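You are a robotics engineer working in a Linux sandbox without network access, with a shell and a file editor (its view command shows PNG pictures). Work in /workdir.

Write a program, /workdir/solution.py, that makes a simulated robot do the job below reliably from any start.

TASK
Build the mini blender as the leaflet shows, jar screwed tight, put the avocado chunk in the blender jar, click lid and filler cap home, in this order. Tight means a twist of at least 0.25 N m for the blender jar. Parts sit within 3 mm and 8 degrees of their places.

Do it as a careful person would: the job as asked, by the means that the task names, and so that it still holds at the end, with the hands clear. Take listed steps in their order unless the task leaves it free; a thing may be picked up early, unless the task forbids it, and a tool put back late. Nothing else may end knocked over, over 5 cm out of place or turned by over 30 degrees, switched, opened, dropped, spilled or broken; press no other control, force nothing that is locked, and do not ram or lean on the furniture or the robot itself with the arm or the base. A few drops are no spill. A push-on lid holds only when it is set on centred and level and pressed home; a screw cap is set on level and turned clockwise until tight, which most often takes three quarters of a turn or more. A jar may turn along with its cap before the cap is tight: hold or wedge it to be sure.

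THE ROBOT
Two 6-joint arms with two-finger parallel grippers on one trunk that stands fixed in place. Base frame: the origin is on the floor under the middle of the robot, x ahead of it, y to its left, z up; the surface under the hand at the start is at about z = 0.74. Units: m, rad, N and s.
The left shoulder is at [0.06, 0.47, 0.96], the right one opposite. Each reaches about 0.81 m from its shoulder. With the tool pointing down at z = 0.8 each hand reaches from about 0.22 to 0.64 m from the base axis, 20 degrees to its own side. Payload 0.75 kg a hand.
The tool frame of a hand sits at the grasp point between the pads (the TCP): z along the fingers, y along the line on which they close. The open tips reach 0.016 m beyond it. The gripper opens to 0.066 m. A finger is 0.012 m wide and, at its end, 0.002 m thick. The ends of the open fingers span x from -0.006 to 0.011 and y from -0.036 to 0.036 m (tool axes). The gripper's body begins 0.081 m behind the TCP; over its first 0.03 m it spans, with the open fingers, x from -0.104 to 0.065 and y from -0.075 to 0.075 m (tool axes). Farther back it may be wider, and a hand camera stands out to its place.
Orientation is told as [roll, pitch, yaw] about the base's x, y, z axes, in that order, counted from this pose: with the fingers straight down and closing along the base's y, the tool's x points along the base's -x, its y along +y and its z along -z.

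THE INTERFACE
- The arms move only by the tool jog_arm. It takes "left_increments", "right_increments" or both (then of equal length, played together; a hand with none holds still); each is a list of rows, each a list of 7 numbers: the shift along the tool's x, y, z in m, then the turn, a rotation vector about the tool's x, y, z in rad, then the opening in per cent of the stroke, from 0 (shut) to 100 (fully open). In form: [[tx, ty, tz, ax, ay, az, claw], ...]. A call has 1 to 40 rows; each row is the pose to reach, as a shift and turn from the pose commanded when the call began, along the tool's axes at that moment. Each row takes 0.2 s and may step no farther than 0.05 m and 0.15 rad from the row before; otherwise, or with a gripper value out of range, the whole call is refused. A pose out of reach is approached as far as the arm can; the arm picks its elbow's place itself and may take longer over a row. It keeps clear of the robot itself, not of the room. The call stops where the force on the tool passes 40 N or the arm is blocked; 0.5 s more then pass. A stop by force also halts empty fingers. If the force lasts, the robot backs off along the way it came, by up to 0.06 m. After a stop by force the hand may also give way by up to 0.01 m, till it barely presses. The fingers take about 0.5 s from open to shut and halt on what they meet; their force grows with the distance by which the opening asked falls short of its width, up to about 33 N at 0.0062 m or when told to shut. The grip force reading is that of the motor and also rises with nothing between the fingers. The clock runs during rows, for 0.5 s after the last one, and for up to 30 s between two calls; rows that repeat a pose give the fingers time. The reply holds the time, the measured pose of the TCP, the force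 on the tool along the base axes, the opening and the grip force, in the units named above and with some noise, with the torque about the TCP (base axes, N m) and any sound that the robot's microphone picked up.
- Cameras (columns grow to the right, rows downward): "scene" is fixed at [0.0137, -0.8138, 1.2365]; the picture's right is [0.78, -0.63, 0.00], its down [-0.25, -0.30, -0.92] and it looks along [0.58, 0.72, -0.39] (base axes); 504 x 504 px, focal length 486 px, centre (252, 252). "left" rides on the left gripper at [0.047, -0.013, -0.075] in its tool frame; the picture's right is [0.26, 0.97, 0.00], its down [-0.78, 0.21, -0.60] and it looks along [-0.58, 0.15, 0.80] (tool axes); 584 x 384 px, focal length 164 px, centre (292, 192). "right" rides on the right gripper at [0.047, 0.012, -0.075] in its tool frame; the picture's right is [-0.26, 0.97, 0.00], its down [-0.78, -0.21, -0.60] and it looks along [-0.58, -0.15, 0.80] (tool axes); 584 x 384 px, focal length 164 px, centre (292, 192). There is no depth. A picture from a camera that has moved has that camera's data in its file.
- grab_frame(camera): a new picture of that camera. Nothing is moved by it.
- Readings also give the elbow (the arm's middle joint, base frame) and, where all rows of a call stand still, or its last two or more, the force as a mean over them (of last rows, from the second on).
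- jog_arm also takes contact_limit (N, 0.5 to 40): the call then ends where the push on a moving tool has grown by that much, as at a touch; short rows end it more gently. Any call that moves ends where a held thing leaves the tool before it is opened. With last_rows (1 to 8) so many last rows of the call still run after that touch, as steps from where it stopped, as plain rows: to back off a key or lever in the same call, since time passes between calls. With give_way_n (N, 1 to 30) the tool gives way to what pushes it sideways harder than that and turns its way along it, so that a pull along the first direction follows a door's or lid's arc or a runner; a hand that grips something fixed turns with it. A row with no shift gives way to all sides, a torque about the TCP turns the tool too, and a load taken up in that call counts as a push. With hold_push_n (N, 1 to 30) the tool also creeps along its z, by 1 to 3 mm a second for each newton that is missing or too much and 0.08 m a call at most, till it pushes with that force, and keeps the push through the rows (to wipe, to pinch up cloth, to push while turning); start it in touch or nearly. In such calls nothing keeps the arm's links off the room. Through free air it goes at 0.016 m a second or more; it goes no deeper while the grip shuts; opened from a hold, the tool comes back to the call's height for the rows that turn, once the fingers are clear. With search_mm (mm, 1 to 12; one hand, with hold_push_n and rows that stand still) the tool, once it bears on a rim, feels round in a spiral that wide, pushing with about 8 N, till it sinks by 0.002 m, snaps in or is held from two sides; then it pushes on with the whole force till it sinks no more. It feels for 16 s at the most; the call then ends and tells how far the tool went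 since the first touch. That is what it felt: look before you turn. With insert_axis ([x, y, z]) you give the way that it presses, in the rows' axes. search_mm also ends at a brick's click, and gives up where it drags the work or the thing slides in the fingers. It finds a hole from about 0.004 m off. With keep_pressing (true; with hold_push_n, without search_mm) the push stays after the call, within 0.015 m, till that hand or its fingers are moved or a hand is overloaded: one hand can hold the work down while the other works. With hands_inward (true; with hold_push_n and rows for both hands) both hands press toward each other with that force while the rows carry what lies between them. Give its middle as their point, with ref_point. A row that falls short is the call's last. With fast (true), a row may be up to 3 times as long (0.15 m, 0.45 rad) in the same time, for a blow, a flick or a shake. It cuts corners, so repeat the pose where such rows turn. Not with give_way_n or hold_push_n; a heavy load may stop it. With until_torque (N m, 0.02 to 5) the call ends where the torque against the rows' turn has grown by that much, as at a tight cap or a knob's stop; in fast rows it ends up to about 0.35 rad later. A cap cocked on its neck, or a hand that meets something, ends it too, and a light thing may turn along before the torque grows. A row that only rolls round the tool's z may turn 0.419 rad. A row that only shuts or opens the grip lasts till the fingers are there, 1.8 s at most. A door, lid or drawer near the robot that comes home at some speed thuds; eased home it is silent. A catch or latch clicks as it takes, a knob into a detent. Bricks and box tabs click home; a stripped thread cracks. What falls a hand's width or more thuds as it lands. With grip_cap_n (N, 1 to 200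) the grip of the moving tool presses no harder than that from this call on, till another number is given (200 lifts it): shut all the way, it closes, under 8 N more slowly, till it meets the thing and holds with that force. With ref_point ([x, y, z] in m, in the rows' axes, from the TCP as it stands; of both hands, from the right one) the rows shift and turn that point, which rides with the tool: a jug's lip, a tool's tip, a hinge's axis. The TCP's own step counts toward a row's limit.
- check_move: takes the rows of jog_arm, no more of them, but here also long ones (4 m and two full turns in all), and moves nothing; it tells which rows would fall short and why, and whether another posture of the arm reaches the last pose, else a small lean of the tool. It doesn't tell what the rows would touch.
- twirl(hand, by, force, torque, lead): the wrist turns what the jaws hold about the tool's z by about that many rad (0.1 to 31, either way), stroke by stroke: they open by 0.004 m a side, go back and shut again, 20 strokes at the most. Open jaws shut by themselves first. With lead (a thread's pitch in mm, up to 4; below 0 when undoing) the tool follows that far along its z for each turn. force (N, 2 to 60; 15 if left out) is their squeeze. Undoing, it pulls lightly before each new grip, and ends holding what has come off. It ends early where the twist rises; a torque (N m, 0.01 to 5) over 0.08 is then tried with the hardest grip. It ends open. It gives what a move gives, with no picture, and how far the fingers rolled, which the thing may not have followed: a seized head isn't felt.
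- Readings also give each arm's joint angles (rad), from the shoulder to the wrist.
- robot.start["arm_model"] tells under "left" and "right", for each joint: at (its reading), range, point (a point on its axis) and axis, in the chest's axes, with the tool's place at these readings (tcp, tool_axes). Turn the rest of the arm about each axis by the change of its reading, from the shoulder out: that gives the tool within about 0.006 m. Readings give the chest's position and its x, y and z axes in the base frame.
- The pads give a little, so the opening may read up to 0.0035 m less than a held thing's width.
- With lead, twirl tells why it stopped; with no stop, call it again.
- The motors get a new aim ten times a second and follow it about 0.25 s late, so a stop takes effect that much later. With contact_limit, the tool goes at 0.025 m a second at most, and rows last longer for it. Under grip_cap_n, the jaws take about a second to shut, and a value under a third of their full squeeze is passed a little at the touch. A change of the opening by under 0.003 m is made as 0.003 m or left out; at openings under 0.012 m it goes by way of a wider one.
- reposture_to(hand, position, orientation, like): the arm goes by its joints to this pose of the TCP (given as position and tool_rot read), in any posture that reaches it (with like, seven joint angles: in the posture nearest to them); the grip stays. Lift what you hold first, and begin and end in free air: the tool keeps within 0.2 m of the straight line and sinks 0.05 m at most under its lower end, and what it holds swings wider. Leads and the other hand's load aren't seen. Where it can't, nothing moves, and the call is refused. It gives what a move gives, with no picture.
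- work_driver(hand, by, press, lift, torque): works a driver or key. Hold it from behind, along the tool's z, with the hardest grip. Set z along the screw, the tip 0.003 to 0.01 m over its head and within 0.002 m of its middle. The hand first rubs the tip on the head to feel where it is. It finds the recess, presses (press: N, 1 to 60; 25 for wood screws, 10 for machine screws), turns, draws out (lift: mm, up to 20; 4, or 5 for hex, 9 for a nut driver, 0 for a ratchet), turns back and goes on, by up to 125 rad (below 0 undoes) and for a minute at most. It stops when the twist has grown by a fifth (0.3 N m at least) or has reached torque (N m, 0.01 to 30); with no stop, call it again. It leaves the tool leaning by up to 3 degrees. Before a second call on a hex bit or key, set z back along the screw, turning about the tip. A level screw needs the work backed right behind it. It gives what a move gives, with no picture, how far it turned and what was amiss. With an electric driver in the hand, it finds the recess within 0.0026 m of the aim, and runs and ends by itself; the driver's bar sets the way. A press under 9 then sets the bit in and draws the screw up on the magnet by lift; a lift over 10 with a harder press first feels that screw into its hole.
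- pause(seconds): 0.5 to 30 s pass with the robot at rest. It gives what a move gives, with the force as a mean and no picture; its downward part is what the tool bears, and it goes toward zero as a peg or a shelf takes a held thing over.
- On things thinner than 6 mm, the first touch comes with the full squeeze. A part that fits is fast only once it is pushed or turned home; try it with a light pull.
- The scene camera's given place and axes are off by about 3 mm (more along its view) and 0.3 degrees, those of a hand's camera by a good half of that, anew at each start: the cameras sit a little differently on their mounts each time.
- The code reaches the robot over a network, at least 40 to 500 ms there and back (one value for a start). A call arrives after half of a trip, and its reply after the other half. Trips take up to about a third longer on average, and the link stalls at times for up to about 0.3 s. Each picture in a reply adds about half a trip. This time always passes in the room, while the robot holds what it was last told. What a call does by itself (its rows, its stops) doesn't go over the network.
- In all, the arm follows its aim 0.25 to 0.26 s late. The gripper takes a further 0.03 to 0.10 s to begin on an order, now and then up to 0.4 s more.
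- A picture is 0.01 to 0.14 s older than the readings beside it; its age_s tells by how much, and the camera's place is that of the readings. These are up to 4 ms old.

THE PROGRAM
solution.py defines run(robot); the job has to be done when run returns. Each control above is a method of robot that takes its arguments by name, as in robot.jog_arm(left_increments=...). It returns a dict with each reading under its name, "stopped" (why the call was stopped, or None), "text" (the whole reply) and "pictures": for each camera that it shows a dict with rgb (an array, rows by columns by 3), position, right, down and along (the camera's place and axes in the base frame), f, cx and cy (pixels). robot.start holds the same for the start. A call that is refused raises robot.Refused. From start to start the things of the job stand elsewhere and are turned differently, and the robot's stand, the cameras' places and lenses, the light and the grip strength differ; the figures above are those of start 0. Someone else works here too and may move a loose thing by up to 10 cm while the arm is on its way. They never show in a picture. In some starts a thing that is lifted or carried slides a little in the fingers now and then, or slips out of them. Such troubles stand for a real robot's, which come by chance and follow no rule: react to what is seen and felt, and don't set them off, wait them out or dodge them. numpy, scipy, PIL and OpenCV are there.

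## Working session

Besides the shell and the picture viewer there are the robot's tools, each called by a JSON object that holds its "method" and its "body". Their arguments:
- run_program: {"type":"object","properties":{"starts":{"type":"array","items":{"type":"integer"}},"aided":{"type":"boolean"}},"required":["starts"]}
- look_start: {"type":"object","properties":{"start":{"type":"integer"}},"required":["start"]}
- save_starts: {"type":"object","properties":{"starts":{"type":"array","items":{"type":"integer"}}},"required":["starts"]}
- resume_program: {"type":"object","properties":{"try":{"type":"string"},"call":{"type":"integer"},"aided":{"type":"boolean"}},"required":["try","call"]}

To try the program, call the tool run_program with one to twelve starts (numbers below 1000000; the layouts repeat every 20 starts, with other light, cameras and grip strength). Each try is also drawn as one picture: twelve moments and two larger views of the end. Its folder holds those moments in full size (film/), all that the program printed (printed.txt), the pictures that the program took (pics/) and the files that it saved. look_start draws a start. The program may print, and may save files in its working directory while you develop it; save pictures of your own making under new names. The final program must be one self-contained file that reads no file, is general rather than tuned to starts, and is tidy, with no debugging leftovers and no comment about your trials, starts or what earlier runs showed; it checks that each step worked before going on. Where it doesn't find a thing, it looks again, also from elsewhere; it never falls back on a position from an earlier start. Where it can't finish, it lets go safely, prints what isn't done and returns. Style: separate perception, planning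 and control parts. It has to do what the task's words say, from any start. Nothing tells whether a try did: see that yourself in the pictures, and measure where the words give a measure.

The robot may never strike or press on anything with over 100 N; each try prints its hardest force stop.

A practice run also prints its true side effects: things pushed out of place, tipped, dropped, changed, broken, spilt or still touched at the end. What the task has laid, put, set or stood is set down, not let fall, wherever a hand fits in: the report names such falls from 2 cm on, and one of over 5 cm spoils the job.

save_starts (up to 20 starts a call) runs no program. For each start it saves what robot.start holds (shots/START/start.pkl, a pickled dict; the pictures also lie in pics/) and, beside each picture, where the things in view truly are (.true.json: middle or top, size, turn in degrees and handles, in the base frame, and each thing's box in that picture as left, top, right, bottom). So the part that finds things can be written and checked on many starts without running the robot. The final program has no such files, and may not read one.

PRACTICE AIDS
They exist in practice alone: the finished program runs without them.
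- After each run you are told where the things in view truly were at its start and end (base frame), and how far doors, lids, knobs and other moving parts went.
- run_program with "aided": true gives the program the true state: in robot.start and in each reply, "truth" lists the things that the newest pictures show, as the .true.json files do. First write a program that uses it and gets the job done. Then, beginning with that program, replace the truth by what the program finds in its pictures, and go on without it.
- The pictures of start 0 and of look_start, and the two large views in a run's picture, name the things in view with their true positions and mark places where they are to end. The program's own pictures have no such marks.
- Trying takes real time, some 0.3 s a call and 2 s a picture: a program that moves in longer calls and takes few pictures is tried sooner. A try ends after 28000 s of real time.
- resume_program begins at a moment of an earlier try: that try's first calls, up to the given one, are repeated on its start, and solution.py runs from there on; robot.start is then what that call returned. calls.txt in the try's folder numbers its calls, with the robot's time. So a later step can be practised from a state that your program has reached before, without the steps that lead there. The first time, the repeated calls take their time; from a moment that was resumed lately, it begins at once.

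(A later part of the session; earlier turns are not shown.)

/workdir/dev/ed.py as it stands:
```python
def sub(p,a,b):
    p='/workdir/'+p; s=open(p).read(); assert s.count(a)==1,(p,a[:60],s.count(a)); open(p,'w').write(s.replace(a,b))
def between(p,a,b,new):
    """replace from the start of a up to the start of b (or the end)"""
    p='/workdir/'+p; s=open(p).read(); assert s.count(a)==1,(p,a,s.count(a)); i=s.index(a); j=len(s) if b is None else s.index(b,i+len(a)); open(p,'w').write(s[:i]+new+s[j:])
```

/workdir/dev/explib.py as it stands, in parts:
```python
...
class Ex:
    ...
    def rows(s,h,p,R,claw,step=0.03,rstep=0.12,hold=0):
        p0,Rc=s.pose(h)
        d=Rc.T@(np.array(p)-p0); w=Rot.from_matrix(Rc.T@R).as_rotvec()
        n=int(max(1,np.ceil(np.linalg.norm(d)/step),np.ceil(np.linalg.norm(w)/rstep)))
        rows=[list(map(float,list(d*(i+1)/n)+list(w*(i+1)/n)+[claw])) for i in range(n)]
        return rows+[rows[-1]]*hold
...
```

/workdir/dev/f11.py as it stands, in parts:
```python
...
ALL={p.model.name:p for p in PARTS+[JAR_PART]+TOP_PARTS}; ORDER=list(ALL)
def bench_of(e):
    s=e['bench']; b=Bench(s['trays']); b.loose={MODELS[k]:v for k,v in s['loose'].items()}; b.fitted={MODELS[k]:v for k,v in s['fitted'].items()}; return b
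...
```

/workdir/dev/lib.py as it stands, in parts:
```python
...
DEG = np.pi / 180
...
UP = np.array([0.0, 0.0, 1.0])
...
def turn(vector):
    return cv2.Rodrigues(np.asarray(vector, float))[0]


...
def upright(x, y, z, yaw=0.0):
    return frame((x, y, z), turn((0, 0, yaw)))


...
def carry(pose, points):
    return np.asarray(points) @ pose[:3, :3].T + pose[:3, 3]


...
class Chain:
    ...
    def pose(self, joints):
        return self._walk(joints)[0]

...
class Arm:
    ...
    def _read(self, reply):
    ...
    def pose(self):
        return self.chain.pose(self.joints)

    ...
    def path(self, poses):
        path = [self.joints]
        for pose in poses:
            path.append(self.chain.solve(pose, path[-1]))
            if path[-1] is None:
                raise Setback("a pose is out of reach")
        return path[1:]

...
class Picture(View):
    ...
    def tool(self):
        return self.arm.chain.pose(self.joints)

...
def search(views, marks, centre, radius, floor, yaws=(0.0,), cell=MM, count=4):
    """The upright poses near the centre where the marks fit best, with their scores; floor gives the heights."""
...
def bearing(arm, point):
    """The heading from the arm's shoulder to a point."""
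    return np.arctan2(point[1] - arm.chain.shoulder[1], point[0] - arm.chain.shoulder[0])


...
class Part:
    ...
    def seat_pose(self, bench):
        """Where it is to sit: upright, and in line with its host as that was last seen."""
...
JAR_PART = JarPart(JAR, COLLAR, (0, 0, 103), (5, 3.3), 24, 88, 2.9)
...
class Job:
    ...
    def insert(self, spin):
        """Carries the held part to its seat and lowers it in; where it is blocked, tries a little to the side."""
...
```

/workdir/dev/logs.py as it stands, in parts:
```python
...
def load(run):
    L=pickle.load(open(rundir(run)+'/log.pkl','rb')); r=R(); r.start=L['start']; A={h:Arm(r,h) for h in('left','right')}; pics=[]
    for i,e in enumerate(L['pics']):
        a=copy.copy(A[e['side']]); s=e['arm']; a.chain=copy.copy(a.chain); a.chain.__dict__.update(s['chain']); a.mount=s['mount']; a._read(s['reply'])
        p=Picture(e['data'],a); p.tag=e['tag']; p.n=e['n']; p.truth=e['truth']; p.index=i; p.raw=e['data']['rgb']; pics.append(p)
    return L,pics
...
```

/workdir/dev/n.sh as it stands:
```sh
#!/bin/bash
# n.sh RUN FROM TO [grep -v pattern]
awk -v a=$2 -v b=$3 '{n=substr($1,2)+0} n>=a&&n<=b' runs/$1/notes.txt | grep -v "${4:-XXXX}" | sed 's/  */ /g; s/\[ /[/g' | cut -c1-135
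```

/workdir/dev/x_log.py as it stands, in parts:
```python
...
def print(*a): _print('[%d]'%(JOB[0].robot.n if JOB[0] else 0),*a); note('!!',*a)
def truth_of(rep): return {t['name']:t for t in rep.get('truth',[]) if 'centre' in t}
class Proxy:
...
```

{"method": "run_program", "body": {"starts": [56,57,59,46,40,48,41,43], "aided": true}}

```text
start 56: the program ran to its end; ended at 945 s after 633 calls; force stops 0; side effects: none; picture: runs/041_start56/film.png
truly, at the start (base frame, m): jar collar middle [0.45, 0.247, 0.762], turned -30.0 degrees; spindle plate middle [0.545, 0.352, 0.758], turned -70.0 degrees; sealing ring middle [0.537, 0.245, 0.748], turned -90.0 degrees; drive coupling middle [0.37, 0.237, 0.751], turned -90.0 degrees; speed knob middle [0.374, 0.329, 0.752], turned -29.0 degrees; blunt beater middle [0.318, 0.426, 0.748], turned 175.0 degrees; blender jar middle [0.506, -0.171, 0.799], turned -92.0 degrees; avocado chunk middle [0.375, -0.08, 0.757], turned 113.0 degrees; blender jar top [0.506, -0.186, 0.759], turned 88.0 degrees; jar lid middle [0.41, -0.188, 0.755], turned -92.0 degrees; filler cap middle [0.33, -0.195, 0.754], turned -92.0 degrees; pink drying tray middle [0.432, -0.138, 0.746], turned -92.0 degrees; mini blender base middle [0.495, 0.072, 0.782], turned -90.0 degrees; blue drying tray middle [0.455, 0.297, 0.747], turned -90.0 degrees
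truly, at the end (base frame, m): jar collar middle [0.363, 0.055, 0.829], turned -90.0 degrees; spindle plate middle [0.364, 0.055, 0.84], turned -120.0 degrees; sealing ring middle [0.364, 0.055, 0.835], turned -127.0 degrees; speed knob middle [0.285, 0.055, 0.774], turned -91.0 degrees; blunt beater middle [0.364, 0.055, 0.853], turned 155.0 degrees; blender jar middle [0.377, 0.049, 0.893], turned 156.0 degrees; avocado chunk middle [0.37, 0.063, 0.874], turned -123.0 degrees; blender jar top [0.363, 0.055, 0.853], turned -24.0 degrees; jar lid middle [0.363, 0.055, 0.953], turned -92.0 degrees; filler cap middle [0.363, 0.055, 0.968], turned -47.0 degrees; blue drying tray middle [0.455, 0.297, 0.747], turned -90.0 degrees; brush cushion middle [0.534, -0.647, 0.746], turned -5.0 degrees; hair towel middle [0.652, -0.411, 0.761], its own corners [[0.728, -0.335, 0.743], [0.66, -0.392, 0.743], [0.513, -0.357, 0.778], [0.616, -0.533, 0.746]], 28% lying open; pink drying tray middle [0.432, -0.138, 0.746], turned -92.0 degrees; yellow t-shirt middle [0.671, 0.333, 0.772], its own corners (two of the hem, then the upper outer ends) [[0.751, 0.337, 0.741], [0.679, 0.329, 0.741], [0.623, 0.431, 0.741], [0.727, 0.256, 0.741]], the middle of its top edge [0.588, 0.356, 0.746], 21% lying open; brush frame middle [0.674, -0.646, 0.744], turned 2.0 degrees
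[633] The job is done.

start 57: the program ran to its end; ended at 917 s after 621 calls; force stops 0; side effects: none; picture: runs/041_start57/film.png
truly, at the start (base frame, m): jar collar middle [0.45, 0.097, 0.762], turned -30.0 degrees; spindle plate middle [0.545, 0.202, 0.758], turned -70.0 degrees; sealing ring middle [0.537, 0.095, 0.748], turned -90.0 degrees; drive coupling middle [0.37, 0.087, 0.751], turned -90.0 degrees; speed knob middle [0.417, 0.298, 0.748], turned 174.0 degrees; blunt beater middle [0.373, 0.199, 0.752], turned -145.0 degrees; blender jar middle [0.507, -0.321, 0.799], turned -85.0 degrees; avocado chunk middle [0.366, -0.246, 0.757], turned 120.0 degrees; blender jar top [0.508, -0.336, 0.759], turned 95.0 degrees; jar lid middle [0.414, -0.349, 0.755], turned -85.0 degrees; filler cap middle [0.335, -0.365, 0.754], turned -85.0 degrees; blue drying tray middle [0.455, 0.147, 0.747], turned -90.0 degrees; mini blender base middle [0.495, -0.078, 0.782], turned -90.0 degrees; pink drying tray middle [0.43, -0.297, 0.746], turned -85.0 degrees
truly, at the end (base frame, m): jar collar middle [0.369, -0.046, 0.829], turned -93.0 degrees; spindle plate middle [0.369, -0.045, 0.84], turned -107.0 degrees; sealing ring middle [0.37, -0.046, 0.835], turned -111.0 degrees; speed knob middle [0.29, -0.042, 0.774], turned -94.0 degrees; blunt beater middle [0.369, -0.045, 0.853], turned -172.0 degrees; blender jar middle [0.381, -0.037, 0.893], turned -147.0 degrees; avocado chunk middle [0.369, -0.045, 0.875], turned 83.0 degrees; blender jar top [0.369, -0.046, 0.853], turned 33.0 degrees; jar lid middle [0.369, -0.046, 0.953], turned -43.0 degrees; filler cap middle [0.369, -0.046, 0.968], turned -58.0 degrees; pink drying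 tray middle [0.43, -0.297, 0.746], turned -85.0 degrees; hair towel middle [0.652, -0.561, 0.761], its own corners [[0.728, -0.485, 0.743], [0.66, -0.542, 0.743], [0.513, -0.507, 0.778], [0.616, -0.684, 0.746]], 28% lying open; blue drying tray middle [0.456, 0.147, 0.747], turned -90.0 degrees; brush cushion middle [0.533, -0.797, 0.746], turned -5.0 degrees
[621] The job is done.

start 59: the program ran to its end; ended at 1002 s after 656 calls; force stops 0; side effects: none; picture: runs/041_start59/film.png
truly, at the start (base frame, m): jar collar middle [0.45, 0.197, 0.762], turned -30.0 degrees; spindle plate middle [0.545, 0.302, 0.758], turned -70.0 degrees; sealing ring middle [0.537, 0.195, 0.748], turned -90.0 degrees; drive coupling middle [0.37, 0.187, 0.751], turned -90.0 degrees; speed knob middle [0.294, 0.335, 0.748], turned 90.0 degrees; blunt beater middle [0.411, 0.402, 0.748], turned -39.0 degrees; blender jar middle [0.524, -0.241, 0.799], turned -94.0 degrees; avocado chunk middle [0.396, -0.145, 0.757], turned 111.0 degrees; blender jar top [0.523, -0.256, 0.759], turned 86.0 degrees; jar lid middle [0.428, -0.254, 0.755], turned -94.0 degrees; filler cap middle [0.347, -0.258, 0.754], turned -94.0 degrees; mini blender base middle [0.495, 0.022, 0.782], turned -90.0 degrees; blue drying tray middle [0.455, 0.247, 0.747], turned -90.0 degrees; pink drying tray middle [0.451, -0.205, 0.746], turned -94.0 degrees; yellow t-shirt middle [0.671, 0.283, 0.772], its own corners (two of the hem, then the upper outer ends) [[0.751, 0.287, 0.741], [0.679, 0.279, 0.741], [0.623, 0.381, 0.741], [0.727, 0.206, 0.741]], the middle of its top edge [0.588, 0.306, 0.746], 21% lying open
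truly, at the end (base frame, m): jar collar middle [0.362, -0.014, 0.829], turned -89.0 degrees; spindle plate middle [0.361, -0.014, 0.84], turned -110.0 degrees; sealing ring middle [0.362, -0.014, 0.835], turned -113.0 degrees; speed knob middle [0.283, -0.016, 0.774], turned -88.0 degrees; blunt beater middle [0.361, -0.014, 0.853], turned -82.0 degrees; blender jar middle [0.377, -0.012, 0.893], turned -172.0 degrees; avocado chunk middle [0.368, -0.006, 0.874], turned -121.0 degrees; blender jar top [0.362, -0.014, 0.853], turned 8.0 degrees; jar lid middle [0.362, -0.014, 0.953], turned -63.0 degrees; filler cap middle [0.362, -0.014, 0.968], turned -78.0 degrees; blue drying tray middle [0.455, 0.247, 0.747], turned -90.0 degrees; pink drying tray middle [0.451, -0.205, 0.746], turned -94.0 degrees; brush cushion middle [0.533, -0.697, 0.746], turned -5.0 degrees; hair towel middle [0.652, -0.461, 0.761], its own corners [[0.728, -0.385, 0.743], [0.66, -0.442, 0.743], [0.513, -0.407, 0.778], [0.616, -0.584, 0.746]], 28% lying open
[656] The job is done.

start 46: the program ran to its end; ended at 975 s after 628 calls; force stops 0; side effects: none; picture: runs/041_start46/film.png
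truly, at the start (base frame, m): jar collar middle [0.4, 0.297, 0.762], turned -30.0 degrees; spindle plate middle [0.495, 0.402, 0.758], turned -70.0 degrees; sealing ring middle [0.487, 0.295, 0.748], turned -90.0 degrees; drive coupling middle [0.32, 0.287, 0.751], turned -90.0 degrees; speed knob middle [0.298, 0.377, 0.752], turned -98.0 degrees; blunt beater middle [0.281, 0.502, 0.748], turned -153.0 degrees; blender jar middle [0.455, -0.11, 0.799], turned -93.0 degrees; avocado chunk middle [0.325, -0.016, 0.757], turned 112.0 degrees; blender jar top [0.454, -0.124, 0.759], turned 87.0 degrees; jar lid middle [0.359, -0.125, 0.755], turned -93.0 degrees; filler cap middle [0.279, -0.13, 0.754], turned -93.0 degrees; pink drying tray middle [0.381, -0.076, 0.746], turned -93.0 degrees; blue drying tray middle [0.405, 0.347, 0.747], turned -90.0 degrees; mini blender base middle [0.445, 0.122, 0.782], turned -90.0 degrees; yellow t-shirt middle [0.621, 0.383, 0.771], its own corners (two of the hem, then the upper outer ends) [[0.701, 0.387, 0.741], [0.629, 0.379, 0.741], [0.573, 0.481, 0.741], [0.677, 0.306, 0.741]], the middle of its top edge [0.538, 0.406, 0.746], 21% lying open
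truly, at the end (base frame, m): jar collar middle [0.36, 0.111, 0.829], turned -90.0 degrees; speed knob middle [0.281, 0.111, 0.774], turned -91.0 degrees; blunt beater middle [0.36, 0.111, 0.853], turned 157.0 degrees; blender jar middle [0.375, 0.109, 0.893], turned 173.0 degrees; avocado chunk middle [0.364, 0.103, 0.874], turned 117.0 degrees; blender jar top [0.36, 0.111, 0.853], turned -7.0 degrees; jar lid middle [0.36, 0.111, 0.953], turned -77.0 degrees; filler cap middle [0.36, 0.111, 0.968], turned -78.0 degrees; blue drying tray middle [0.405, 0.347, 0.747], turned -90.0 degrees; brush cushion middle [0.483, -0.597, 0.746], turned -5.0 degrees; yellow t-shirt middle [0.621, 0.383, 0.772], its own corners (two of the hem, then the upper outer ends) [[0.701, 0.387, 0.741], [0.629, 0.379, 0.741], [0.573, 0.481, 0.741], [0.677, 0.306, 0.741]], the middle of its top edge [0.538, 0.406, 0.746], 21% lying open; hair towel middle [0.602, -0.361, 0.761], its own corners [[0.678, -0.285, 0.743], [0.61, -0.342, 0.743], [0.463, -0.307, 0.778], [0.566, -0.484, 0.746]], 28% lying open; brush frame middle [0.623, -0.597, 0.744], turned 2.0 degrees; mini blender base middle [0.339, 0.111, 0.782], turned -90.0 degrees; brush back middle [0.491, -0.788, 0.755], turned -90.0 degrees
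[628] The job is done.

start 40: the program ran to its end; ended at 1111 s after 692 calls; force stops 0; side effects: none; picture: runs/041_start40/film.png
truly, at the start (base frame, m): jar collar middle [0.45, 0.147, 0.762], turned -30.0 degrees; spindle plate middle [0.545, 0.252, 0.758], turned -70.0 degrees; sealing ring middle [0.537, 0.145, 0.748], turned -90.0 degrees; drive coupling middle [0.37, 0.137, 0.751], turned -90.0 degrees; speed knob middle [0.456, 0.352, 0.748], turned -93.0 degrees; blunt beater middle [0.516, 0.349, 0.748], turned -112.0 degrees; blender jar middle [0.491, -0.255, 0.799], turned -91.0 degrees; avocado chunk middle [0.357, -0.167, 0.757], turned 114.0 degrees; blender jar top [0.491, -0.27, 0.759], turned 89.0 degrees; jar lid middle [0.396, -0.274, 0.755], turned -91.0 degrees; filler cap middle [0.316, -0.283, 0.754], turned -91.0 degrees; pink drying tray middle [0.416, -0.224, 0.746], turned -91.0 degrees; mini blender base middle [0.495, -0.028, 0.782], turned -90.0 degrees; blue drying tray middle [0.455, 0.197, 0.747], turned -90.0 degrees
truly, at the end (base frame, m): jar collar middle [0.367, -0.01, 0.829], turned -92.0 degrees; spindle plate middle [0.368, -0.01, 0.84], turned -109.0 degrees; sealing ring middle [0.367, -0.009, 0.835], turned -104.0 degrees; speed knob middle [0.288, -0.01, 0.774], turned -92.0 degrees; blunt beater middle [0.368, -0.01, 0.853], turned -168.0 degrees; blender jar middle [0.381, -0.005, 0.893], turned -160.0 degrees; blender jar top [0.367, -0.01, 0.853], turned 20.0 degrees; jar lid middle [0.367, -0.01, 0.953], turned -61.0 degrees; pink drying tray middle [0.417, -0.223, 0.746], turned -91.0 degrees; blue drying tray middle [0.455, 0.197, 0.747], turned -90.0 degrees;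 hair towel middle [0.652, -0.511, 0.761], its own corners [[0.728, -0.435, 0.743], [0.66, -0.492, 0.743], [0.513, -0.457, 0.778], [0.616, -0.634, 0.746]], 28% lying open; brush cushion middle [0.533, -0.747, 0.746], turned -5.0 degrees
[370] Fit the blender jar: it slid in the fingers.
[692] The job is done.

start 48: the program ran to its end; ended at 1066 s after 558 calls; force stops 0; side effects: none; picture: runs/041_start48/film.png
truly, at the start (base frame, m): jar collar middle [0.4, 0.097, 0.762], turned -30.0 degrees; spindle plate middle [0.495, 0.202, 0.758], turned -70.0 degrees; sealing ring middle [0.487, 0.095, 0.748], turned -90.0 degrees; drive coupling middle [0.32, 0.087, 0.751], turned -90.0 degrees; speed knob middle [0.425, 0.277, 0.748], turned -78.0 degrees; blunt beater middle [0.296, 0.298, 0.748], turned 85.0 degrees; blender jar middle [0.48, -0.333, 0.799], turned -90.0 degrees; avocado chunk middle [0.345, -0.247, 0.757], turned 115.0 degrees; blender jar top [0.48, -0.348, 0.759], turned 90.0 degrees; jar lid middle [0.385, -0.353, 0.755], turned -90.0 degrees; filler cap middle [0.305, -0.363, 0.754], turned -90.0 degrees; mini blender base middle [0.445, -0.078, 0.782], turned -90.0 degrees; blue drying tray middle [0.405, 0.147, 0.747], turned -90.0 degrees; pink drying tray middle [0.405, -0.303, 0.746], turned -90.0 degrees; yellow t-shirt middle [0.621, 0.183, 0.771], its own corners (two of the hem, then the upper outer ends) [[0.701, 0.187, 0.741], [0.629, 0.179, 0.741], [0.573, 0.281, 0.741], [0.677, 0.106, 0.741]], the middle of its top edge [0.538, 0.206, 0.746], 21% lying open
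truly, at the end (base frame, m): jar collar middle [0.362, -0.045, 0.829], turned -92.0 degrees; spindle plate middle [0.361, -0.045, 0.84], turned -105.0 degrees; sealing ring middle [0.361, -0.045, 0.835], turned -110.0 degrees; speed knob middle [0.283, -0.043, 0.774], turned -91.0 degrees; blunt beater middle [0.362, -0.045, 0.853], turned 88.0 degrees; blender jar middle [0.259, 0.023, 0.768], turned -83.0 degrees; avocado chunk middle [0.346, -0.247, 0.757], turned 115.0 degrees; blender jar top [0.301, 0.015, 0.775], turned 97.0 degrees; jar lid middle [0.385, -0.353, 0.755], turned -90.0 degrees; filler cap middle [0.305, -0.363, 0.754], turned -90.0 degrees; pink drying tray middle [0.405, -0.303, 0.746], turned -90.0 degrees; hair towel middle [0.602, -0.561, 0.761], its own corners [[0.678, -0.485, 0.743], [0.61, -0.542, 0.743], [0.463, -0.507, 0.778], [0.566, -0.684, 0.746]], 28% lying open; blue drying tray middle [0.406, 0.147, 0.747], turned -90.0 degrees; brush cushion middle [0.483, -0.797, 0.746], turned -5.0 degrees
[407] Fit the blender jar: it is not seen on its seat.
[441] Fit the blender jar: no arm can take it.
[476] Fit the blender jar: no arm can take it.
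[531] Fit the blender jar: no arm can take it.
[554] Fit the blender jar: no arm can take it.
[558] Not done: Fit the blender jar; Screw the jar tight; Put the avocado chunk in; Fit the jar lid; Fit the filler cap.

start 41: the program ran to its end; ended at 900 s after 629 calls; force stops 0; side effects: none; picture: runs/041_start41/film.png
truly, at the start (base frame, m): jar collar middle [0.4, 0.197, 0.762], turned -30.0 degrees; spindle plate middle [0.495, 0.302, 0.758], turned -70.0 degrees; sealing ring middle [0.487, 0.195, 0.748], turned -90.0 degrees; drive coupling middle [0.32, 0.187, 0.751], turned -90.0 degrees; speed knob middle [0.459, 0.397, 0.748], turned -89.0 degrees; blunt beater middle [0.305, 0.282, 0.752], turned 125.0 degrees; blender jar middle [0.471, -0.231, 0.799], turned -92.0 degrees; avocado chunk middle [0.34, -0.139, 0.757], turned 113.0 degrees; blender jar top [0.47, -0.246, 0.759], turned 88.0 degrees; jar lid middle [0.375, -0.247, 0.755], turned -92.0 degrees; filler cap middle [0.295, -0.254, 0.754], turned -92.0 degrees; pink drying tray middle [0.397, -0.198, 0.746], turned -92.0 degrees; mini blender base middle [0.445, 0.022, 0.782], turned -90.0 degrees; blue drying tray middle [0.405, 0.247, 0.747], turned -90.0 degrees; yellow t-shirt middle [0.621, 0.283, 0.771], its own corners (two of the hem, then the upper outer ends) [[0.701, 0.287, 0.741], [0.629, 0.279, 0.741], [0.573, 0.381, 0.741], [0.677, 0.206, 0.741]], the middle of its top edge [0.538, 0.306, 0.746], 21% lying open; hair towel middle [0.602, -0.461, 0.761], its own corners [[0.678, -0.385, 0.743], [0.61, -0.442, 0.743], [0.463, -0.407, 0.778], [0.566, -0.584, 0.746]], 28% lying open
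truly, at the end (base frame, m): jar collar middle [0.364, -0.004, 0.829], turned -86.0 degrees; spindle plate middle [0.365, -0.005, 0.84], turned -111.0 degrees; sealing ring middle [0.364, -0.004, 0.835], turned -117.0 degrees; speed knob middle [0.286, -0.01, 0.774], turned -89.0 degrees; blunt beater middle [0.365, -0.005, 0.853], turned 108.0 degrees; blender jar middle [0.379, -0.005, 0.893], turned 177.0 degrees; avocado chunk middle [0.369, 0.002, 0.874], turned 54.0 degrees; blender jar top [0.364, -0.004, 0.853], turned -3.0 degrees; jar lid middle [0.364, -0.004, 0.953], turned -73.0 degrees; filler cap middle [0.364, -0.004, 0.968], turned -74.0 degrees; blue drying tray middle [0.405, 0.247, 0.747], turned -90.0 degrees; hair towel middle [0.602, -0.461, 0.761], its own corners [[0.678, -0.385, 0.743], [0.61, -0.442, 0.743], [0.463, -0.407, 0.778], [0.566, -0.584, 0.746]], 28% lying open; brush cushion middle [0.483, -0.697, 0.746], turned -5.0 degrees; pink drying tray middle [0.397, -0.198, 0.746], turned -92.0 degrees; yellow t-shirt middle [0.621, 0.283, 0.771], its own corners (two of the hem, then the upper outer ends) [[0.701, 0.287, 0.741], [0.629, 0.279, 0.741], [0.573, 0.381, 0.741], [0.677, 0.206, 0.741]], the middle of its top edge [0.538, 0.306, 0.746], 21% lying open; brush frame middle [0.623, -0.697, 0.744], turned 2.0 degrees
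[629] The job is done.

start 43: the program ran to its end; ended at 1179 s after 639 calls; force stops 0; side effects: none; picture: runs/041_start43/film.png
truly, at the start (base frame, m): jar collar middle [0.45, 0.297, 0.762], turned -30.0 degrees; spindle plate middle [0.545, 0.402, 0.758], turned -70.0 degrees; sealing ring middle [0.537, 0.295, 0.748], turned -90.0 degrees; drive coupling middle [0.37, 0.287, 0.751], turned -90.0 degrees; speed knob middle [0.466, 0.494, 0.748], turned -156.0 degrees; blunt beater middle [0.406, 0.424, 0.753], turned 103.0 degrees; blender jar middle [0.5, -0.137, 0.799], turned -90.0 degrees; avocado chunk middle [0.365, -0.051, 0.757], turned 115.0 degrees; blender jar top [0.5, -0.152, 0.759], turned 90.0 degrees; jar lid middle [0.405, -0.157, 0.755], turned -90.0 degrees; filler cap middle [0.324, -0.167, 0.754], turned -90.0 degrees; pink drying tray middle [0.425, -0.107, 0.746], turned -90.0 degrees; blue drying tray middle [0.455, 0.347, 0.747], turned -90.0 degrees; mini blender base middle [0.495, 0.122, 0.782], turned -90.0 degrees
truly, at the end (base frame, m): jar collar middle [0.368, 0.08, 0.829], turned -89.0 degrees; spindle plate middle [0.368, 0.08, 0.84], turned -124.0 degrees; sealing ring middle [0.368, 0.079, 0.835], turned -129.0 degrees; speed knob middle [0.289, 0.078, 0.774], turned -89.0 degrees; blunt beater middle [0.368, 0.08, 0.853], turned 50.0 degrees; blender jar middle [0.383, 0.078, 0.893], turned 173.0 degrees; avocado chunk middle [0.357, 0.082, 0.873], turned -57.0 degrees; blender jar top [0.368, 0.08, 0.853], turned -7.0 degrees; jar lid middle [0.368, 0.08, 0.953], turned -88.0 degrees; filler cap middle [0.368, 0.08, 0.968], turned -43.0 degrees; blue drying tray middle [0.455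, 0.347, 0.747], turned -90.0 degrees; brush cushion middle [0.533, -0.597, 0.746], turned -5.0 degrees; yellow t-shirt middle [0.671, 0.383, 0.771], its own corners (two of the hem, then the upper outer ends) [[0.751, 0.387, 0.741], [0.679, 0.379, 0.741], [0.623, 0.481, 0.741], [0.727, 0.306, 0.741]], the middle of its top edge [0.588, 0.406, 0.746], 21% lying open; hair towel middle [0.652, -0.361, 0.761], its own corners [[0.728, -0.285, 0.743], [0.66, -0.342, 0.743], [0.513, -0.307, 0.778], [0.616, -0.484, 0.746]], 28% lying open; brush back middle [0.541, -0.788, 0.755], turned -90.0 degrees; brush frame middle [0.673, -0.597, 0.744], turned 2.0 degrees
[639] The job is done.
```

```bash
cd /workdir; dev/n.sh 041_start48 318 445 "cand" | head -60; echo; dev/n.sh 041_start40 318 420 "cand" | head -50
```

```text
[320] press 10 z 115.4 F15
[321] press 15 z 114.1 F17
[322] press 20 z 113.6 F22
[323] heard: snap
[323] press 25 z 109.4 F24
[324] entered True [0.2 0.8 -0.7] err [2.8 -1.2 -1. ] -2 tilt 0/1
[341] glide [0.3 -0.8 1.9] F7 w5.3
[343] press 20 z 121.6 F24
[349] stack #47 beater 0.72 0.61 [-0. -0.1 0.5] on [0.5 0.1 105.2] err [2.1 -0.2 0.4] 0 tilt 0/0
[349] ===== Fit the blender jar t=536
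[349] plan right tilt 4 roll -6 room 12 [45.]
[353] stack #48 jar collar 0.74 0.62 [0.2 0.7 1.4] on [0.3 -1.1 72.1] err [2.5 -2.2 2.1] 2 tilt 1/0
[353] plan right tilt 4 roll -6 room 12 [45.]
[356] see #49 blender jar 0.84 [0.2 0.9 -0.1] err [3. 1.8 -0.4] 0 tilt 0/0
[368] glide [0.1 -0.1 -0.1] F2 w23.9
[372] pinched #51 0.70 [-0.3 -3.2 0.8 1.8 0.1 0.6] err [4. 0.3 0.3] 1 tilt 1/2
[378] stack #52 jar collar 0.69 0.60 [-0. 0.1 -0.2] on [0.3 -0.2 72. ] err [2.4 -1. 1.9] -2 tilt 0/0
[387] glide [2.5 -0.8 6.1] F8 w2.3
[389] slide #53 [-1.5 1. ] w2.3 err [3.6 1.1 1.6] 1 tilt 1/1
[389] entered False [2.8 -1.2 4. ] err [3.6 1.1 1.6] 1 tilt 1/1
[395] glide [2. -0.3 5.9] F8 w2.3
[397] slide #54 [-2. 1.] w2.3 err [3. 1.2 1.1] 0 tilt 0/1
[397] entered True [2.4 -0.8 3.5] err [3. 1.2 1.1] 0 tilt 0/1
[399] MOVED blender jar [0.353, -0.038, 0.902] -> [0.349, -0.038, 0.902] yaw -47.0 -47.0 tilt 3
[400] MOVED blender jar [0.349, -0.038, 0.902] -> [0.235, -0.018, 0.801] yaw -47.0 -114.0 tilt 167
[403] stack #55 blender jar 0.50 0.17 [0.2 0.2 -0.2] on [-0.1 0.6 103.4] err [103.2 -52.9] tilt 1/89
[405] stack #56 blender jar 0.52 0.17 [0.1 0.5 0. ] on [-0.2 0.4 103.4] err [103. -52.3] tilt 0/89
[407] stack #57 blender jar 0.50 0.14 [0.2 0.5 -0.2] on [-1.1 0.9 103.3] err [101.8 -51.5] tilt 0/89
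[407] !! Fit the blender jar: it is not seen on its seat.
[409] FIND blender jar
[419] sift #60 blender jar L83/0.29 L85/0.34 L88/0.21 L85/0.20 err [61.3 79.1] tilt 83/89
[430] sift #63 blender jar 
[441] sift #66 blender jar L88/0.34 L90/0.30 L87/0.23 err [-0.9 -2.9] tilt 88/89
[441] !! Fit the blender jar: no arm can take it.
[443] FIND blender jar

[318] press 10 z 116.4 F17
[319] press 15 z 115.2 F21
[320] heard: snap
[320] press 20 z 112.0 F22
[321] entered True [0.6 0. 1. ] err [-1. 0.4 3. ] 9 tilt 0/0
[333] glide [0.4 -0.3 2.2] F10 w5.0
[335] press 20 z 123.3 F26
[341] stack #47 beater 0.62 0.50 [0. 0.4 -0.1] on [-0.2 -0.8 105.4] err [-1.4 0.7 2.4] 1 tilt 1/1
[341] ===== Fit the blender jar t=560
[341] plan right tilt 5 roll 4 room 12 [15.]
[345] stack #48 jar collar 0.71 0.55 [-0.2 -0.2 -1.3] on [0.6 -0.4 71.9] err [-0.9 -0.8 1.1] 0 tilt 0/0
[345] plan right tilt 5 roll 4 room 12 [15.]
[348] see #49 blender jar 0.86 [0.1 0.7 -0.2] err [-2.3 1.2 -0.2] 0 tilt 1/0
[360] glide [-0.5 0.3 0. ] F1 w23.8
[364] pinched #51 0.74 [0. -2.4 0.9 1.7 -0.1 -1.7] err [-0.9 -1. 0.8] 0 tilt 2/2
[370] slide #52 [0. 5.] w2.4 err [0.2 1.4 3.4] -5 tilt 0/2
[370] stack #52 jar collar 0.67 0.54 [0.1 0.2 0.4] on [0.3 0.4 72. ] err [-1.1 0.3 1.6] 1 tilt 0/0
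[370] !! Fit the blender jar: it slid in the fingers.
[379] glide [0.1 -1.6 6.2] F10 w1.3
[382] MOVED blender jar [0.483, -0.258, 0.801] -> [0.477, -0.259, 0.799] yaw -79.0 -73.0 tilt 0
[385] FIND blender jar
[396] sift #55 blender jar L0/0.76 err [-2.5 0.1 -0. ] -0 tilt 0/0
[405] sift #58 blender jar L0/0.78 L0/0.78 err [-2.6 0.4 0.1] -0 tilt 0/0
[405] plan right tilt 5 roll 4 room 12 [30.]
[408] stack #59 jar collar 0.73 0.57 [-0.2 -0.1 -0. ] on [0.3 -0. 71.9] err [-1.4 -0.4 1. ] 1 tilt 0/0
[408] plan right tilt 5 roll 4 room 12 [30.]
[411] see #60 blender jar 0.82 [0. 0.7 -0.3] err [-2.5 1. -0.1] 0 tilt 1/0
```

```bash
cd /workdir && cat > dev/js.py <<'EOF'
import glob,re,sys,numpy as np
np.set_printoptions(precision=1,suppress=True)
def vec(s): return np.array([float(x) for x in s.split()])
for f in sorted(sum([glob.glob('/workdir/runs/%s_start*/notes.txt'%r) for r in sys.argv[1:]],[])):
    t=open(f).read()
    if '===== Fit the blender jar' not in t: continue
    t=t.split('===== Fit the blender jar')[1].split('=====')[0]; out=[]; ce=[]; g=None
    for l in t.split('\n'):
        m=re.search(r'stack #\d+ jar collar ([\d.]+) ([\d.]+) .*err \[(.*?)\]',l)
        if m: ce.append(vec(m[3])[:2]); out.append('C%s'%ce[-1])
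        m=re.search(r'pinched #\d+ ([\d.]+) \[(.*?)\] err \[(.*?)\]',l)
        if m: out.append('P%s'%vec(m[3])[:2])
        m=re.search(r'entered (\w+) \[(.*?)\] err \[(.*?)\]',l)
        if m: out.append('%s%s J%s'%(m[1][0],vec(m[2]),vec(m[3])[:2]))
        m=re.search(r'slide #\d+ \[(.*?)\]',l)
        if m: out.append('s%s'%vec(m[1]))
        m=re.search(r'plan (\w+) tilt (\d+) roll (\S+)',l)
        if m and not out: out.append('%s t%s r%s'%(m[1][0],m[2],m[3]))
        if '!!' in l: out.append('!!')
    print(f.split('/')[3][:3]+'_'+f.split('start')[1].split('/')[0],re.sub(r' +',' ',' '.join(out)).replace('[ ','['))
EOF
python3 dev/js.py 032 033 034 038 039 040 041
```

```text
032_18 r t24 r12 C[-0.4 -1.5] P[3. 0.2] s[2.5 -4. ] C[-0.1 -0.8] !! C[-0.8 -1.1] P[2.4 2. ] C[-1.3 -0.7] s[1. -2.] T[-0. 1.4 1.1] J[1.5 2.3]
032_2 r t5 r5 C[1.1 -0.2] P[1.4 0.6] C[0.7 -0.2] T[0.8 -0.6 1.2] J[0.8 0.6]
032_4 r t5 r-5 C[-1. 0.5] P[2.8 1.6] C[0.4 -0.3] T[2.7 0.4 0.2] J[1.8 1.3]
032_7 r t5 r4 C[-2.5 -1.1] P[-1.3 -2.2] C[-0.6 -1.4] T[3. -1.1 0.8] J[-0.2 -2.6]
033_21 r t5 r-6 C[-3.1 -0.2] P[-3.8 0.8] C[-3.5 -1. ] T[1.5 1.8 1.3] J[-1.2 3.9]
033_23 r t24 r-7 C[2.4 0.6] P[6. 4.5] C[1.6 0.1] s[0. -2.] T[-0. 0.2 0.9] J[1.7 1.5]
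033_25 r t13 r-7 C[-1.8 0.5] P[-0.4 2.2] C[-1.2 1.3] F[0.3 1.1 4.5] J[-0.2 4. ] T[1.3 1.5 1.5] J[0. 4.4]
033_31 r t5 r-6 C[0.5 -0.4] P[2.8 1.1] C[0.4 0.1] T[1.2 0.3 1.1] J[0.7 1.3]
033_33 r t5 r4 C[-2.5 0.7] P[-3.9 -1.7] C[-4.7 1.1] s[3. -1.] T[0.7 1.5 1.4] J[-0.9 2.9]
034_12 r t5 r-5 C[1.8 -1.4] P[4.1 -0.9] C[0.6 -1.1] s[-1.5 0. ] T[0.5 0.1 1. ] J[0.4 -1.7]
034_14 r t13 r-7 C[-2.3 -0.3] P[0.6 0.1] C[-2.5 1.9] s[7.5 -7. ] T[-0.4 1.1 1. ] J[-0.4 0.5]
034_15 r t4 r-6 C[-1.3 1. ] P[-0.4 1.4] C[-1. 0.3] T[1.2 0.2 1. ] J[-0.9 2.1]
038_12 r t5 r4 C[4.7 -3.3] P[6.3 -2. ] C[3.1 -2.5] F[1.6 0.4 5. ] J[2.8 -2. ] F[1.6 0.4 4.8] J[3. -0.8] F[3.9 -0.1 4.5] J[3.1 -1.5] T[-1.3 -0.3 0.6] J[2.9 -2.7]
039_14 r t13 r3 C[0.9 -2.2] P[3. -0.7] C[0.5 0.7] T[0.9 1. 1.4] J[2.6 1.5]
040_28 r t4 r-4 C[3.1 2. ] P[4.3 -1.7] C[3.8 2.4] T[0.9 -0. 0.6] J[5.9 0.8]
041_40 r t5 r4 C[-0.9 -0.8] P[-0.9 -1. ] s[0. 5.] C[-1.1 0.3] !! C[-1.4 -0.4] P[-2.6 -0.4] C[-1.6 -1.1] T[1.1 -0.1 0.9] J[-0.7 0.6]
041_41 r t5 r4 C[-1.7 0.3] P[-2.9 -0.6] C[-1.7 1.6] T[1. 0.5 0.3] J[-0.8 1.6]
041_43 r t21 r-7 C[2.3 -1.1] P[5.5 1.6] C[2.1 -0.6] s[1. -2.] T[1.6 -0. 1.7] J[3.6 1.7]
041_46 r t30 r-8 C[-0.9 -1.1] P[0.9 3.9] C[-0.6 -0.2] s[2. -2.] T[-0.7 1.7 1.9] J[-0.1 3.6]
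041_48 r t4 r-6 C[2.5 -2.2] P[4. 0.3] C[2.4 -1. ] s[-1.5 1. ] F[2.8 -1.2 4. ] J[3.6 1.1] s[-2. 1.] T[2.4 -0.8 3.5] J[3. 1.2] !! !! !! !! !!
041_56 r t5 r-6 C[-3. 2.5] P[-3.3 3.6] C[-1.9 4.4] T[0.9 1.1 1.1] J[-0.6 6.9]
041_57 r t5 r4 C[2.3 -1.1] P[2.9 0.8] C[0.5 -0.2] T[0.8 1.4 1.1] J[2.7 1.2]
041_59 r t5 r-6 C[-1.4 0.9] P[-1.4 2.1] C[-1.6 1.8] T[1.9 1.1 0.9] J[0.2 3.4]
```

```bash
cd /workdir/dev && cat > f13.py <<'EOF'
from logs import *
exec(open('f11.py').read().split('out={}')[0].split('import re')[1])
for run in sys.argv[1:]:
    L,pics=load(run); print(run)
    for p,e in zip(pics,L['pics']):
        if p.tag!='jar' or not e['hold']: continue
        b=bench_of(e); t=p.truth; P=p.tool@e['hold'][1]; seat=JAR_PART.seat_pose(b)
        foot=np.array(t['blender jar top']['centre']); col=np.array(t['jar collar']['centre'])
        if np.linalg.norm((foot-col)[:2])>0.03: continue
        be=bearing(p.arm,col); Rm=turn((0,0,-be))
        bel=carry(P,0.015*UP)-seat[:3,3]
        print('  #%d true'%p.index,1000*(Rm@(foot-col))-(0,0,29),'bel',1000*Rm@bel-(0,0,15),'tilt',t['blender jar top']['tilt'],'bel axis',(Rm@P[:3,2])[:2]/DEG,'side',np.sign((Rm@(P[:3,3]-p.tool[:3,3]))[1]), t['blender jar top']['centre'])
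EOF
python3 f13.py 041_start48 041_start40 041_start41 041_start43 041_start46 041_start56 041_start57 041_start59
```

```text
041_start48Traceback (most recent call last):
  File "/workdir/dev/f13.py", line 8, in <module>
    foot=np.array(t['blender jar top']['centre']); col=np.array(t['jar collar']['centre'])
                  ~^^^^^^^^^^^^^^^^^^^
KeyError: 'blender jar top'
```

```bash
cd /workdir && cat shots/0/pics/*scene*.true.json | python3 -c "
import json,sys
d=json.load(sys.stdin); d=d if isinstance(d,list) else d.get('things',d)
for t in d:
    if 'jar' in t['name']: print(t)
" | cut -c1-420
```

```text
{'name': 'jar collar', 'centre': [0.45, 0.147, 0.762], 'size': [0.074, 0.059, 0.035], 'yaw': -30.0, 'tilt': 0, 'foot_top_z': [0.744, 0.78], 'box': [122, 255, 155, 279]}
{'name': 'blender jar', 'centre': [0.491, -0.255, 0.799], 'size': [0.104, 0.072, 0.11], 'yaw': -91.0, 'tilt': 0, 'foot_top_z': [0.744, 0.854], 'box': [244, 282, 291, 355]}
{'name': 'blender jar', 'top': [0.491, -0.27, 0.759], 'size': [0.048, 0.048], 'yaw': 89.0}
{'name': 'jar lid', 'centre': [0.396, -0.274, 0.755], 'size': [0.077, 0.077, 0.023], 'yaw': -91.0, 'tilt': 0, 'foot_top_z': [0.744, 0.767], 'box': [202, 350, 249, 381]}
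```

```bash
cd /workdir && python3 - <<'EOF'
import sys; sys.path.insert(0,'dev')
from ed import *
sub('dev/x_log.py',"def truth_of(rep): return {t['name']:t for t in rep.get('truth',[]) if 'centre' in t}","def truth_of(rep): return {t['name']+' top'*('centre' not in t):t for t in rep.get('truth',[]) if 'centre' in t or 'top' in t}")
EOF
cd dev && cat > f13.py <<'EOF'
from logs import *
exec(open('f11.py').read().split('out={}')[0].split('import re')[1])
for run in sys.argv[1:]:
    L,pics=load(run); print(run)
    for p,e in zip(pics,L['pics']):
        if p.tag!='jar' or not e['hold']: continue
        b=bench_of(e); t=p.truth; P=p.tool@e['hold'][1]; seat=JAR_PART.seat_pose(b)
        j=t['blender jar']; mid=carry(upright(*j['centre'],(j['yaw']+90)*DEG),np.array([0,-0.015,0])); col=np.array(t['jar collar']['centre'])
        if np.linalg.norm((mid-col)[:2])>0.03: continue
        be=bearing(p.arm,col); Rm=turn((0,0,-be))
        bel=carry(P,0.055*UP)-seat[:3,3]
        print('  #%d true mid'%p.index,1000*(Rm@(mid-col))-(0,0,69),'bel mid',1000*Rm@bel-(0,0,55),'foot',1000*Rm@(P-seat)[:3,3],'tilt',j['tilt'],'bel axis',(Rm@P[:3,2])[:2]/DEG,'side %d'%np.sign((Rm@(P[:3,3]-p.tool[:3,3]))[1]))
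EOF
python3 f13.py 041_start48 041_start40 041_start41 041_start43 041_start46 041_start56 041_start57 041_start59
```

```text
041_start48
  #52 true mid [-2.3 -1.9 23. ] bel mid [-1.4 -1.6 24.2] foot [-1.7 -1.7 24.2] tilt 2 bel axis [0.4 0.1] side 1
  #53 true mid [-2.8 -3.2  4. ] bel mid [-1.5 -4.1  4.2] foot [-0.2 -4.4  4.2] tilt 1 bel axis [-1.3  0.3] side 1
  #54 true mid [-2.5 -3.3  4. ] bel mid [-0.5 -4.2  3.6] foot [-0.3 -4.2  3.6] tilt 1 bel axis [-0.2 -0.1] side 1
041_start40
  #52 true mid [-1.3 -0.4 23. ] bel mid [ 0.7 -1.1 25.9] foot [ 0.6 -1.3 25.9] tilt 2 bel axis [0.1 0.2] side 1
  #63 true mid [-0.7  0.7 25. ] bel mid [ 0.3  0.2 26.8] foot [ 0.2  0.2 26.8] tilt 1 bel axis [0.1 0. ] side 1
  #64 true mid [0.7 0.4 0. ] bel mid [ 0.2 -1.2  1.1] foot [ 0.6 -1.2  1.1] tilt 0 bel axis [-0.4 -0. ] side 1
041_start41
  #52 true mid [-2.2 -0.3 23. ] bel mid [-1.3 -0.1 24.3] foot [-1.6  0.  24.3] tilt 1 bel axis [ 0.3 -0.1] side 1
  #53 true mid [ 0.1 -0.  -1. ] bel mid [ 0.2 -0.9  0.7] foot [ 0.5 -0.9  0.7] tilt 0 bel axis [-0.3 -0. ] side 1
041_start43
  #59 true mid [-2.6  0.5 26. ] bel mid [-1.1 -0.1 27.4] foot [-1.2  0.  27.4] tilt 1 bel axis [ 0.2 -0.1] side 1
  #60 true mid [-2.2 -0.1  0. ] bel mid [-0.9 -0.9  1.9] foot [ 0.5 -0.6  1.9] tilt 1 bel axis [-1.5 -0.3] side 1
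041_start46
  #59 true mid [-2.9 -0.9 28. ] bel mid [-1.1 -1.5 28.3] foot [-1.3 -1.4 28.3] tilt 1 bel axis [ 0.2 -0.1] side 1
  #60 true mid [-2.4  0.4  0. ] bel mid [-0.9  0.4  2. ] foot [0.9 0.8 2. ] tilt 2 bel axis [-1.9 -0.4] side 1
041_start56
  #52 true mid [-4.5  1.  26. ] bel mid [-3.1  0.7 26.8] foot [-3.5  0.7 26.8] tilt 1 bel axis [0.4 0. ] side 1
  #53 true mid [-1.9  0.5  0. ] bel mid [-1.5 -0.3  1.5] foot [ 0.1 -0.1  1.5] tilt 2 bel axis [-1.6 -0.3] side 1
041_start57
  #52 true mid [ 0.  -2.3 27. ] bel mid [ 0.1 -1.6 28.5] foot [-0.1 -1.8 28.5] tilt 1 bel axis [0.2 0.1] side 1
  #53 true mid [-0.4 -0.1 -1. ] bel mid [ 0.6 -0.3  1.2] foot [ 1.7 -0.3  1.2] tilt 0 bel axis [-1.1 -0. ] side 1
041_start59
  #60 true mid [-1.   0.7 24. ] bel mid [-0.3 -0.1 25.6] foot [-0.3 -0.2 25.6] tilt 1 bel axis [0.  0.1] side 1
  #61 true mid [-0.3 -0.3 -1. ] bel mid [ 0.3 -1.   0.8] foot [ 1.6 -1.2  0.8] tilt 0 bel axis [-1.3  0.2] side 1
```

```bash
cd /workdir/dev && cat > f14.py <<'EOF'
from logs import *
exec(open('f11.py').read().split('out={}')[0].split('import re')[1])
L,pics=load(sys.argv[1]); a,b_=int(sys.argv[2]),int(sys.argv[3])
p,e=[(p,e) for p,e in zip(pics,L['pics']) if p.n<=a and e['hold']][-1]; arm=copy.copy(p.arm); b=bench_of(e); seat=ALL[e['hold'][0]].seat_pose(b); Rm=turn((0,0,-bearing(arm,seat[:3,3])))
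for c in L['calls']:
    if a<=c[0]<=b_ and c[2]=='jog_arm':
        j0=arm.joints; arm._read(c[4]); P=arm.pose@e['hold'][1]; rows=c[3][arm.side+'_increments']
        print(c[0],len(rows),'foot',1000*Rm@(P-seat)[:3,3],'axis',(Rm@P[:3,2])[:2]/DEG,'F',Rm@arm.force,'dq',1000*(arm.joints-j0),'row',1000*np.array(rows[-1][:6]))
EOF
python3 f14.py 041_start48 378 398
```

```text
379 3 foot [-2.1 -0.5 21.4] axis [ 0.4 -0.1] F [ 6.2 -1.8 -0.6] dq [ -1.4  -3.4  15.7   5.1 -11.9   3.5] row [  1.1  -0.  -12.6  -4.  -34.2   5.9]
380 3 foot [-2.6 -1.  14.8] axis [ 0.2 -0. ] F [ 6.4 -0.8 -0.1] dq [  0.   -7.1  33.9  -2.  -30.2  -1.9] row [-0.3 -0.5  7.9  3.3 -0.6 -7.2]
381 2 foot [-1.  -1.8 13.4] axis [-0.1  0.1] F [6.5 0.3 0.4] dq [-0.2  0.1  4.1 -1.7 -9.8 -6.8] row [-0.9 -0.4  3.5  0.  -0.  -0. ]
382 2 foot [-0.2 -1.8 12.2] axis [-0.4  0.1] F [5.  0.1 0.8] dq [ 0.2 -1.8  7.   0.1 -9.2  0. ] row [-0.   0.7  3.6  0.   0.  -0. ]
383 2 foot [ 0.3 -1.5  9.2] axis [-0.5  0.2] F [ 4.5 -1.2  0.2] dq [  1.   -0.1  10.   -0.3 -12.   -0.1] row [ 0.4 -0.   3.5  0.   0.  -0. ]
384 2 foot [-0.  -2.1  6. ] axis [-0.5  0.2] F [5.  0.2 0.9] dq [ -1.2  -2.   14.1   0.1 -13.1  -5.3] row [ 0.6 -1.1  3.4  0.   0.  -0. ]
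385 2 foot [-0.1 -2.4  5.3] axis [-0.7  0.2] F [ 3.5 -1.3  4.6] dq [-0.3 -4.9 11.1 -0.5 -9.8 -0.1] row [ 0.5  0.8  3.6  0.   0.  -0. ]
386 2 foot [ 0.1 -3.2  4.9] axis [-1.2  0.3] F [ 3.6 -0.9  4.2] dq [ -1.7  -9.1  17.3   0.5 -15.5  -1.8] row [ 0.5  0.2  3.5  0.   0.  -0. ]
387 2 foot [-0.  -3.5  4.1] axis [-1.4  0.3] F [ 4.4 -3.   7.8] dq [ -0.4  -5.3  11.9  -0.2 -10.    0.9] row [ 0.6  0.6  3.6  0.   0.  -0. ]
388 3 foot [-0.1 -3.9  4. ] axis [-1.3  0.3] F [ 2.5 -1.   9. ] dq [-0.8  0.1  0.1 -0.1  0.  -0.3] row [ 1.3 -8.   8.4  8.2 26.6  6.8]
390 5 foot [-0.5 -2.1 21.9] axis [-0.1  0.1] F [-5.4  0.3 -1.9] dq [   3.2   25.8 -104.7    0.   100.2   10.8] row [ -4.4   8.1 -28.6 -10.9  -3.1  -2. ]
391 4 foot [-1.6 -2.  13.9] axis [0.2 0.1] F [-0.5 -0.4  1.6] dq [  0.    2.6  22.1   0.  -19.1  -0. ] row [ 1.6 -1.3 12.4 -0.5 10.1 -0.2]
392 2 foot [-1.6 -0.2  9.4] axis [0.2 0.1] F [ 1.2 -0.7  0.2] dq [  3.5   0.2  14.7  -0.1 -15.1  -0. ] row [-0.4  0.8  3.6  0.  -0.  -0. ]
393 2 foot [-2.   0.   6.3] axis [0.3 0.1] F [0.7 0.  0.9] dq [ 0.3 -0.2 10.7 -0.  -9.5 -0.3] row [-0.6 -2.2  3.3  0.   0.  -0. ]
394 2 foot [-0.7 -1.3  5.2] axis [-0.  0.] F [-0.7 -0.   4.5] dq [-3.4  1.5  1.6  2.  -6.8 -9.1] row [-0.8 -0.8  3.4  0.   0.  -0. ]
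395 2 foot [ 0.1 -2.8  3.9] axis [-0.2  0. ] F [-0.8 -0.6  8.3] dq [-2.5  0.3  3.6 -0.1 -6.7 -1.8] row [-0.   0.3  3.6  0.   0.  -0. ]
396 3 foot [-0.1 -3.4  3.5] axis [-0.2 -0.1] F [ 1.9 -0.2 11.1] dq [-2.8 -0.6  2.8  2.7 -2.3 -5.1] row [ 2.  -4.5  2.3  9.2 14.6 -0.5]
398 2 foot [-0.6 -3.1  4.1] axis [-0.1 -0.2] F [-2.   0.3 -0.9] dq [ 0.   0.1 -1.8  0.9  3.4 -1.8] row [ -2.    2.5 -17.  -10.  -39.3  -6.5]
```

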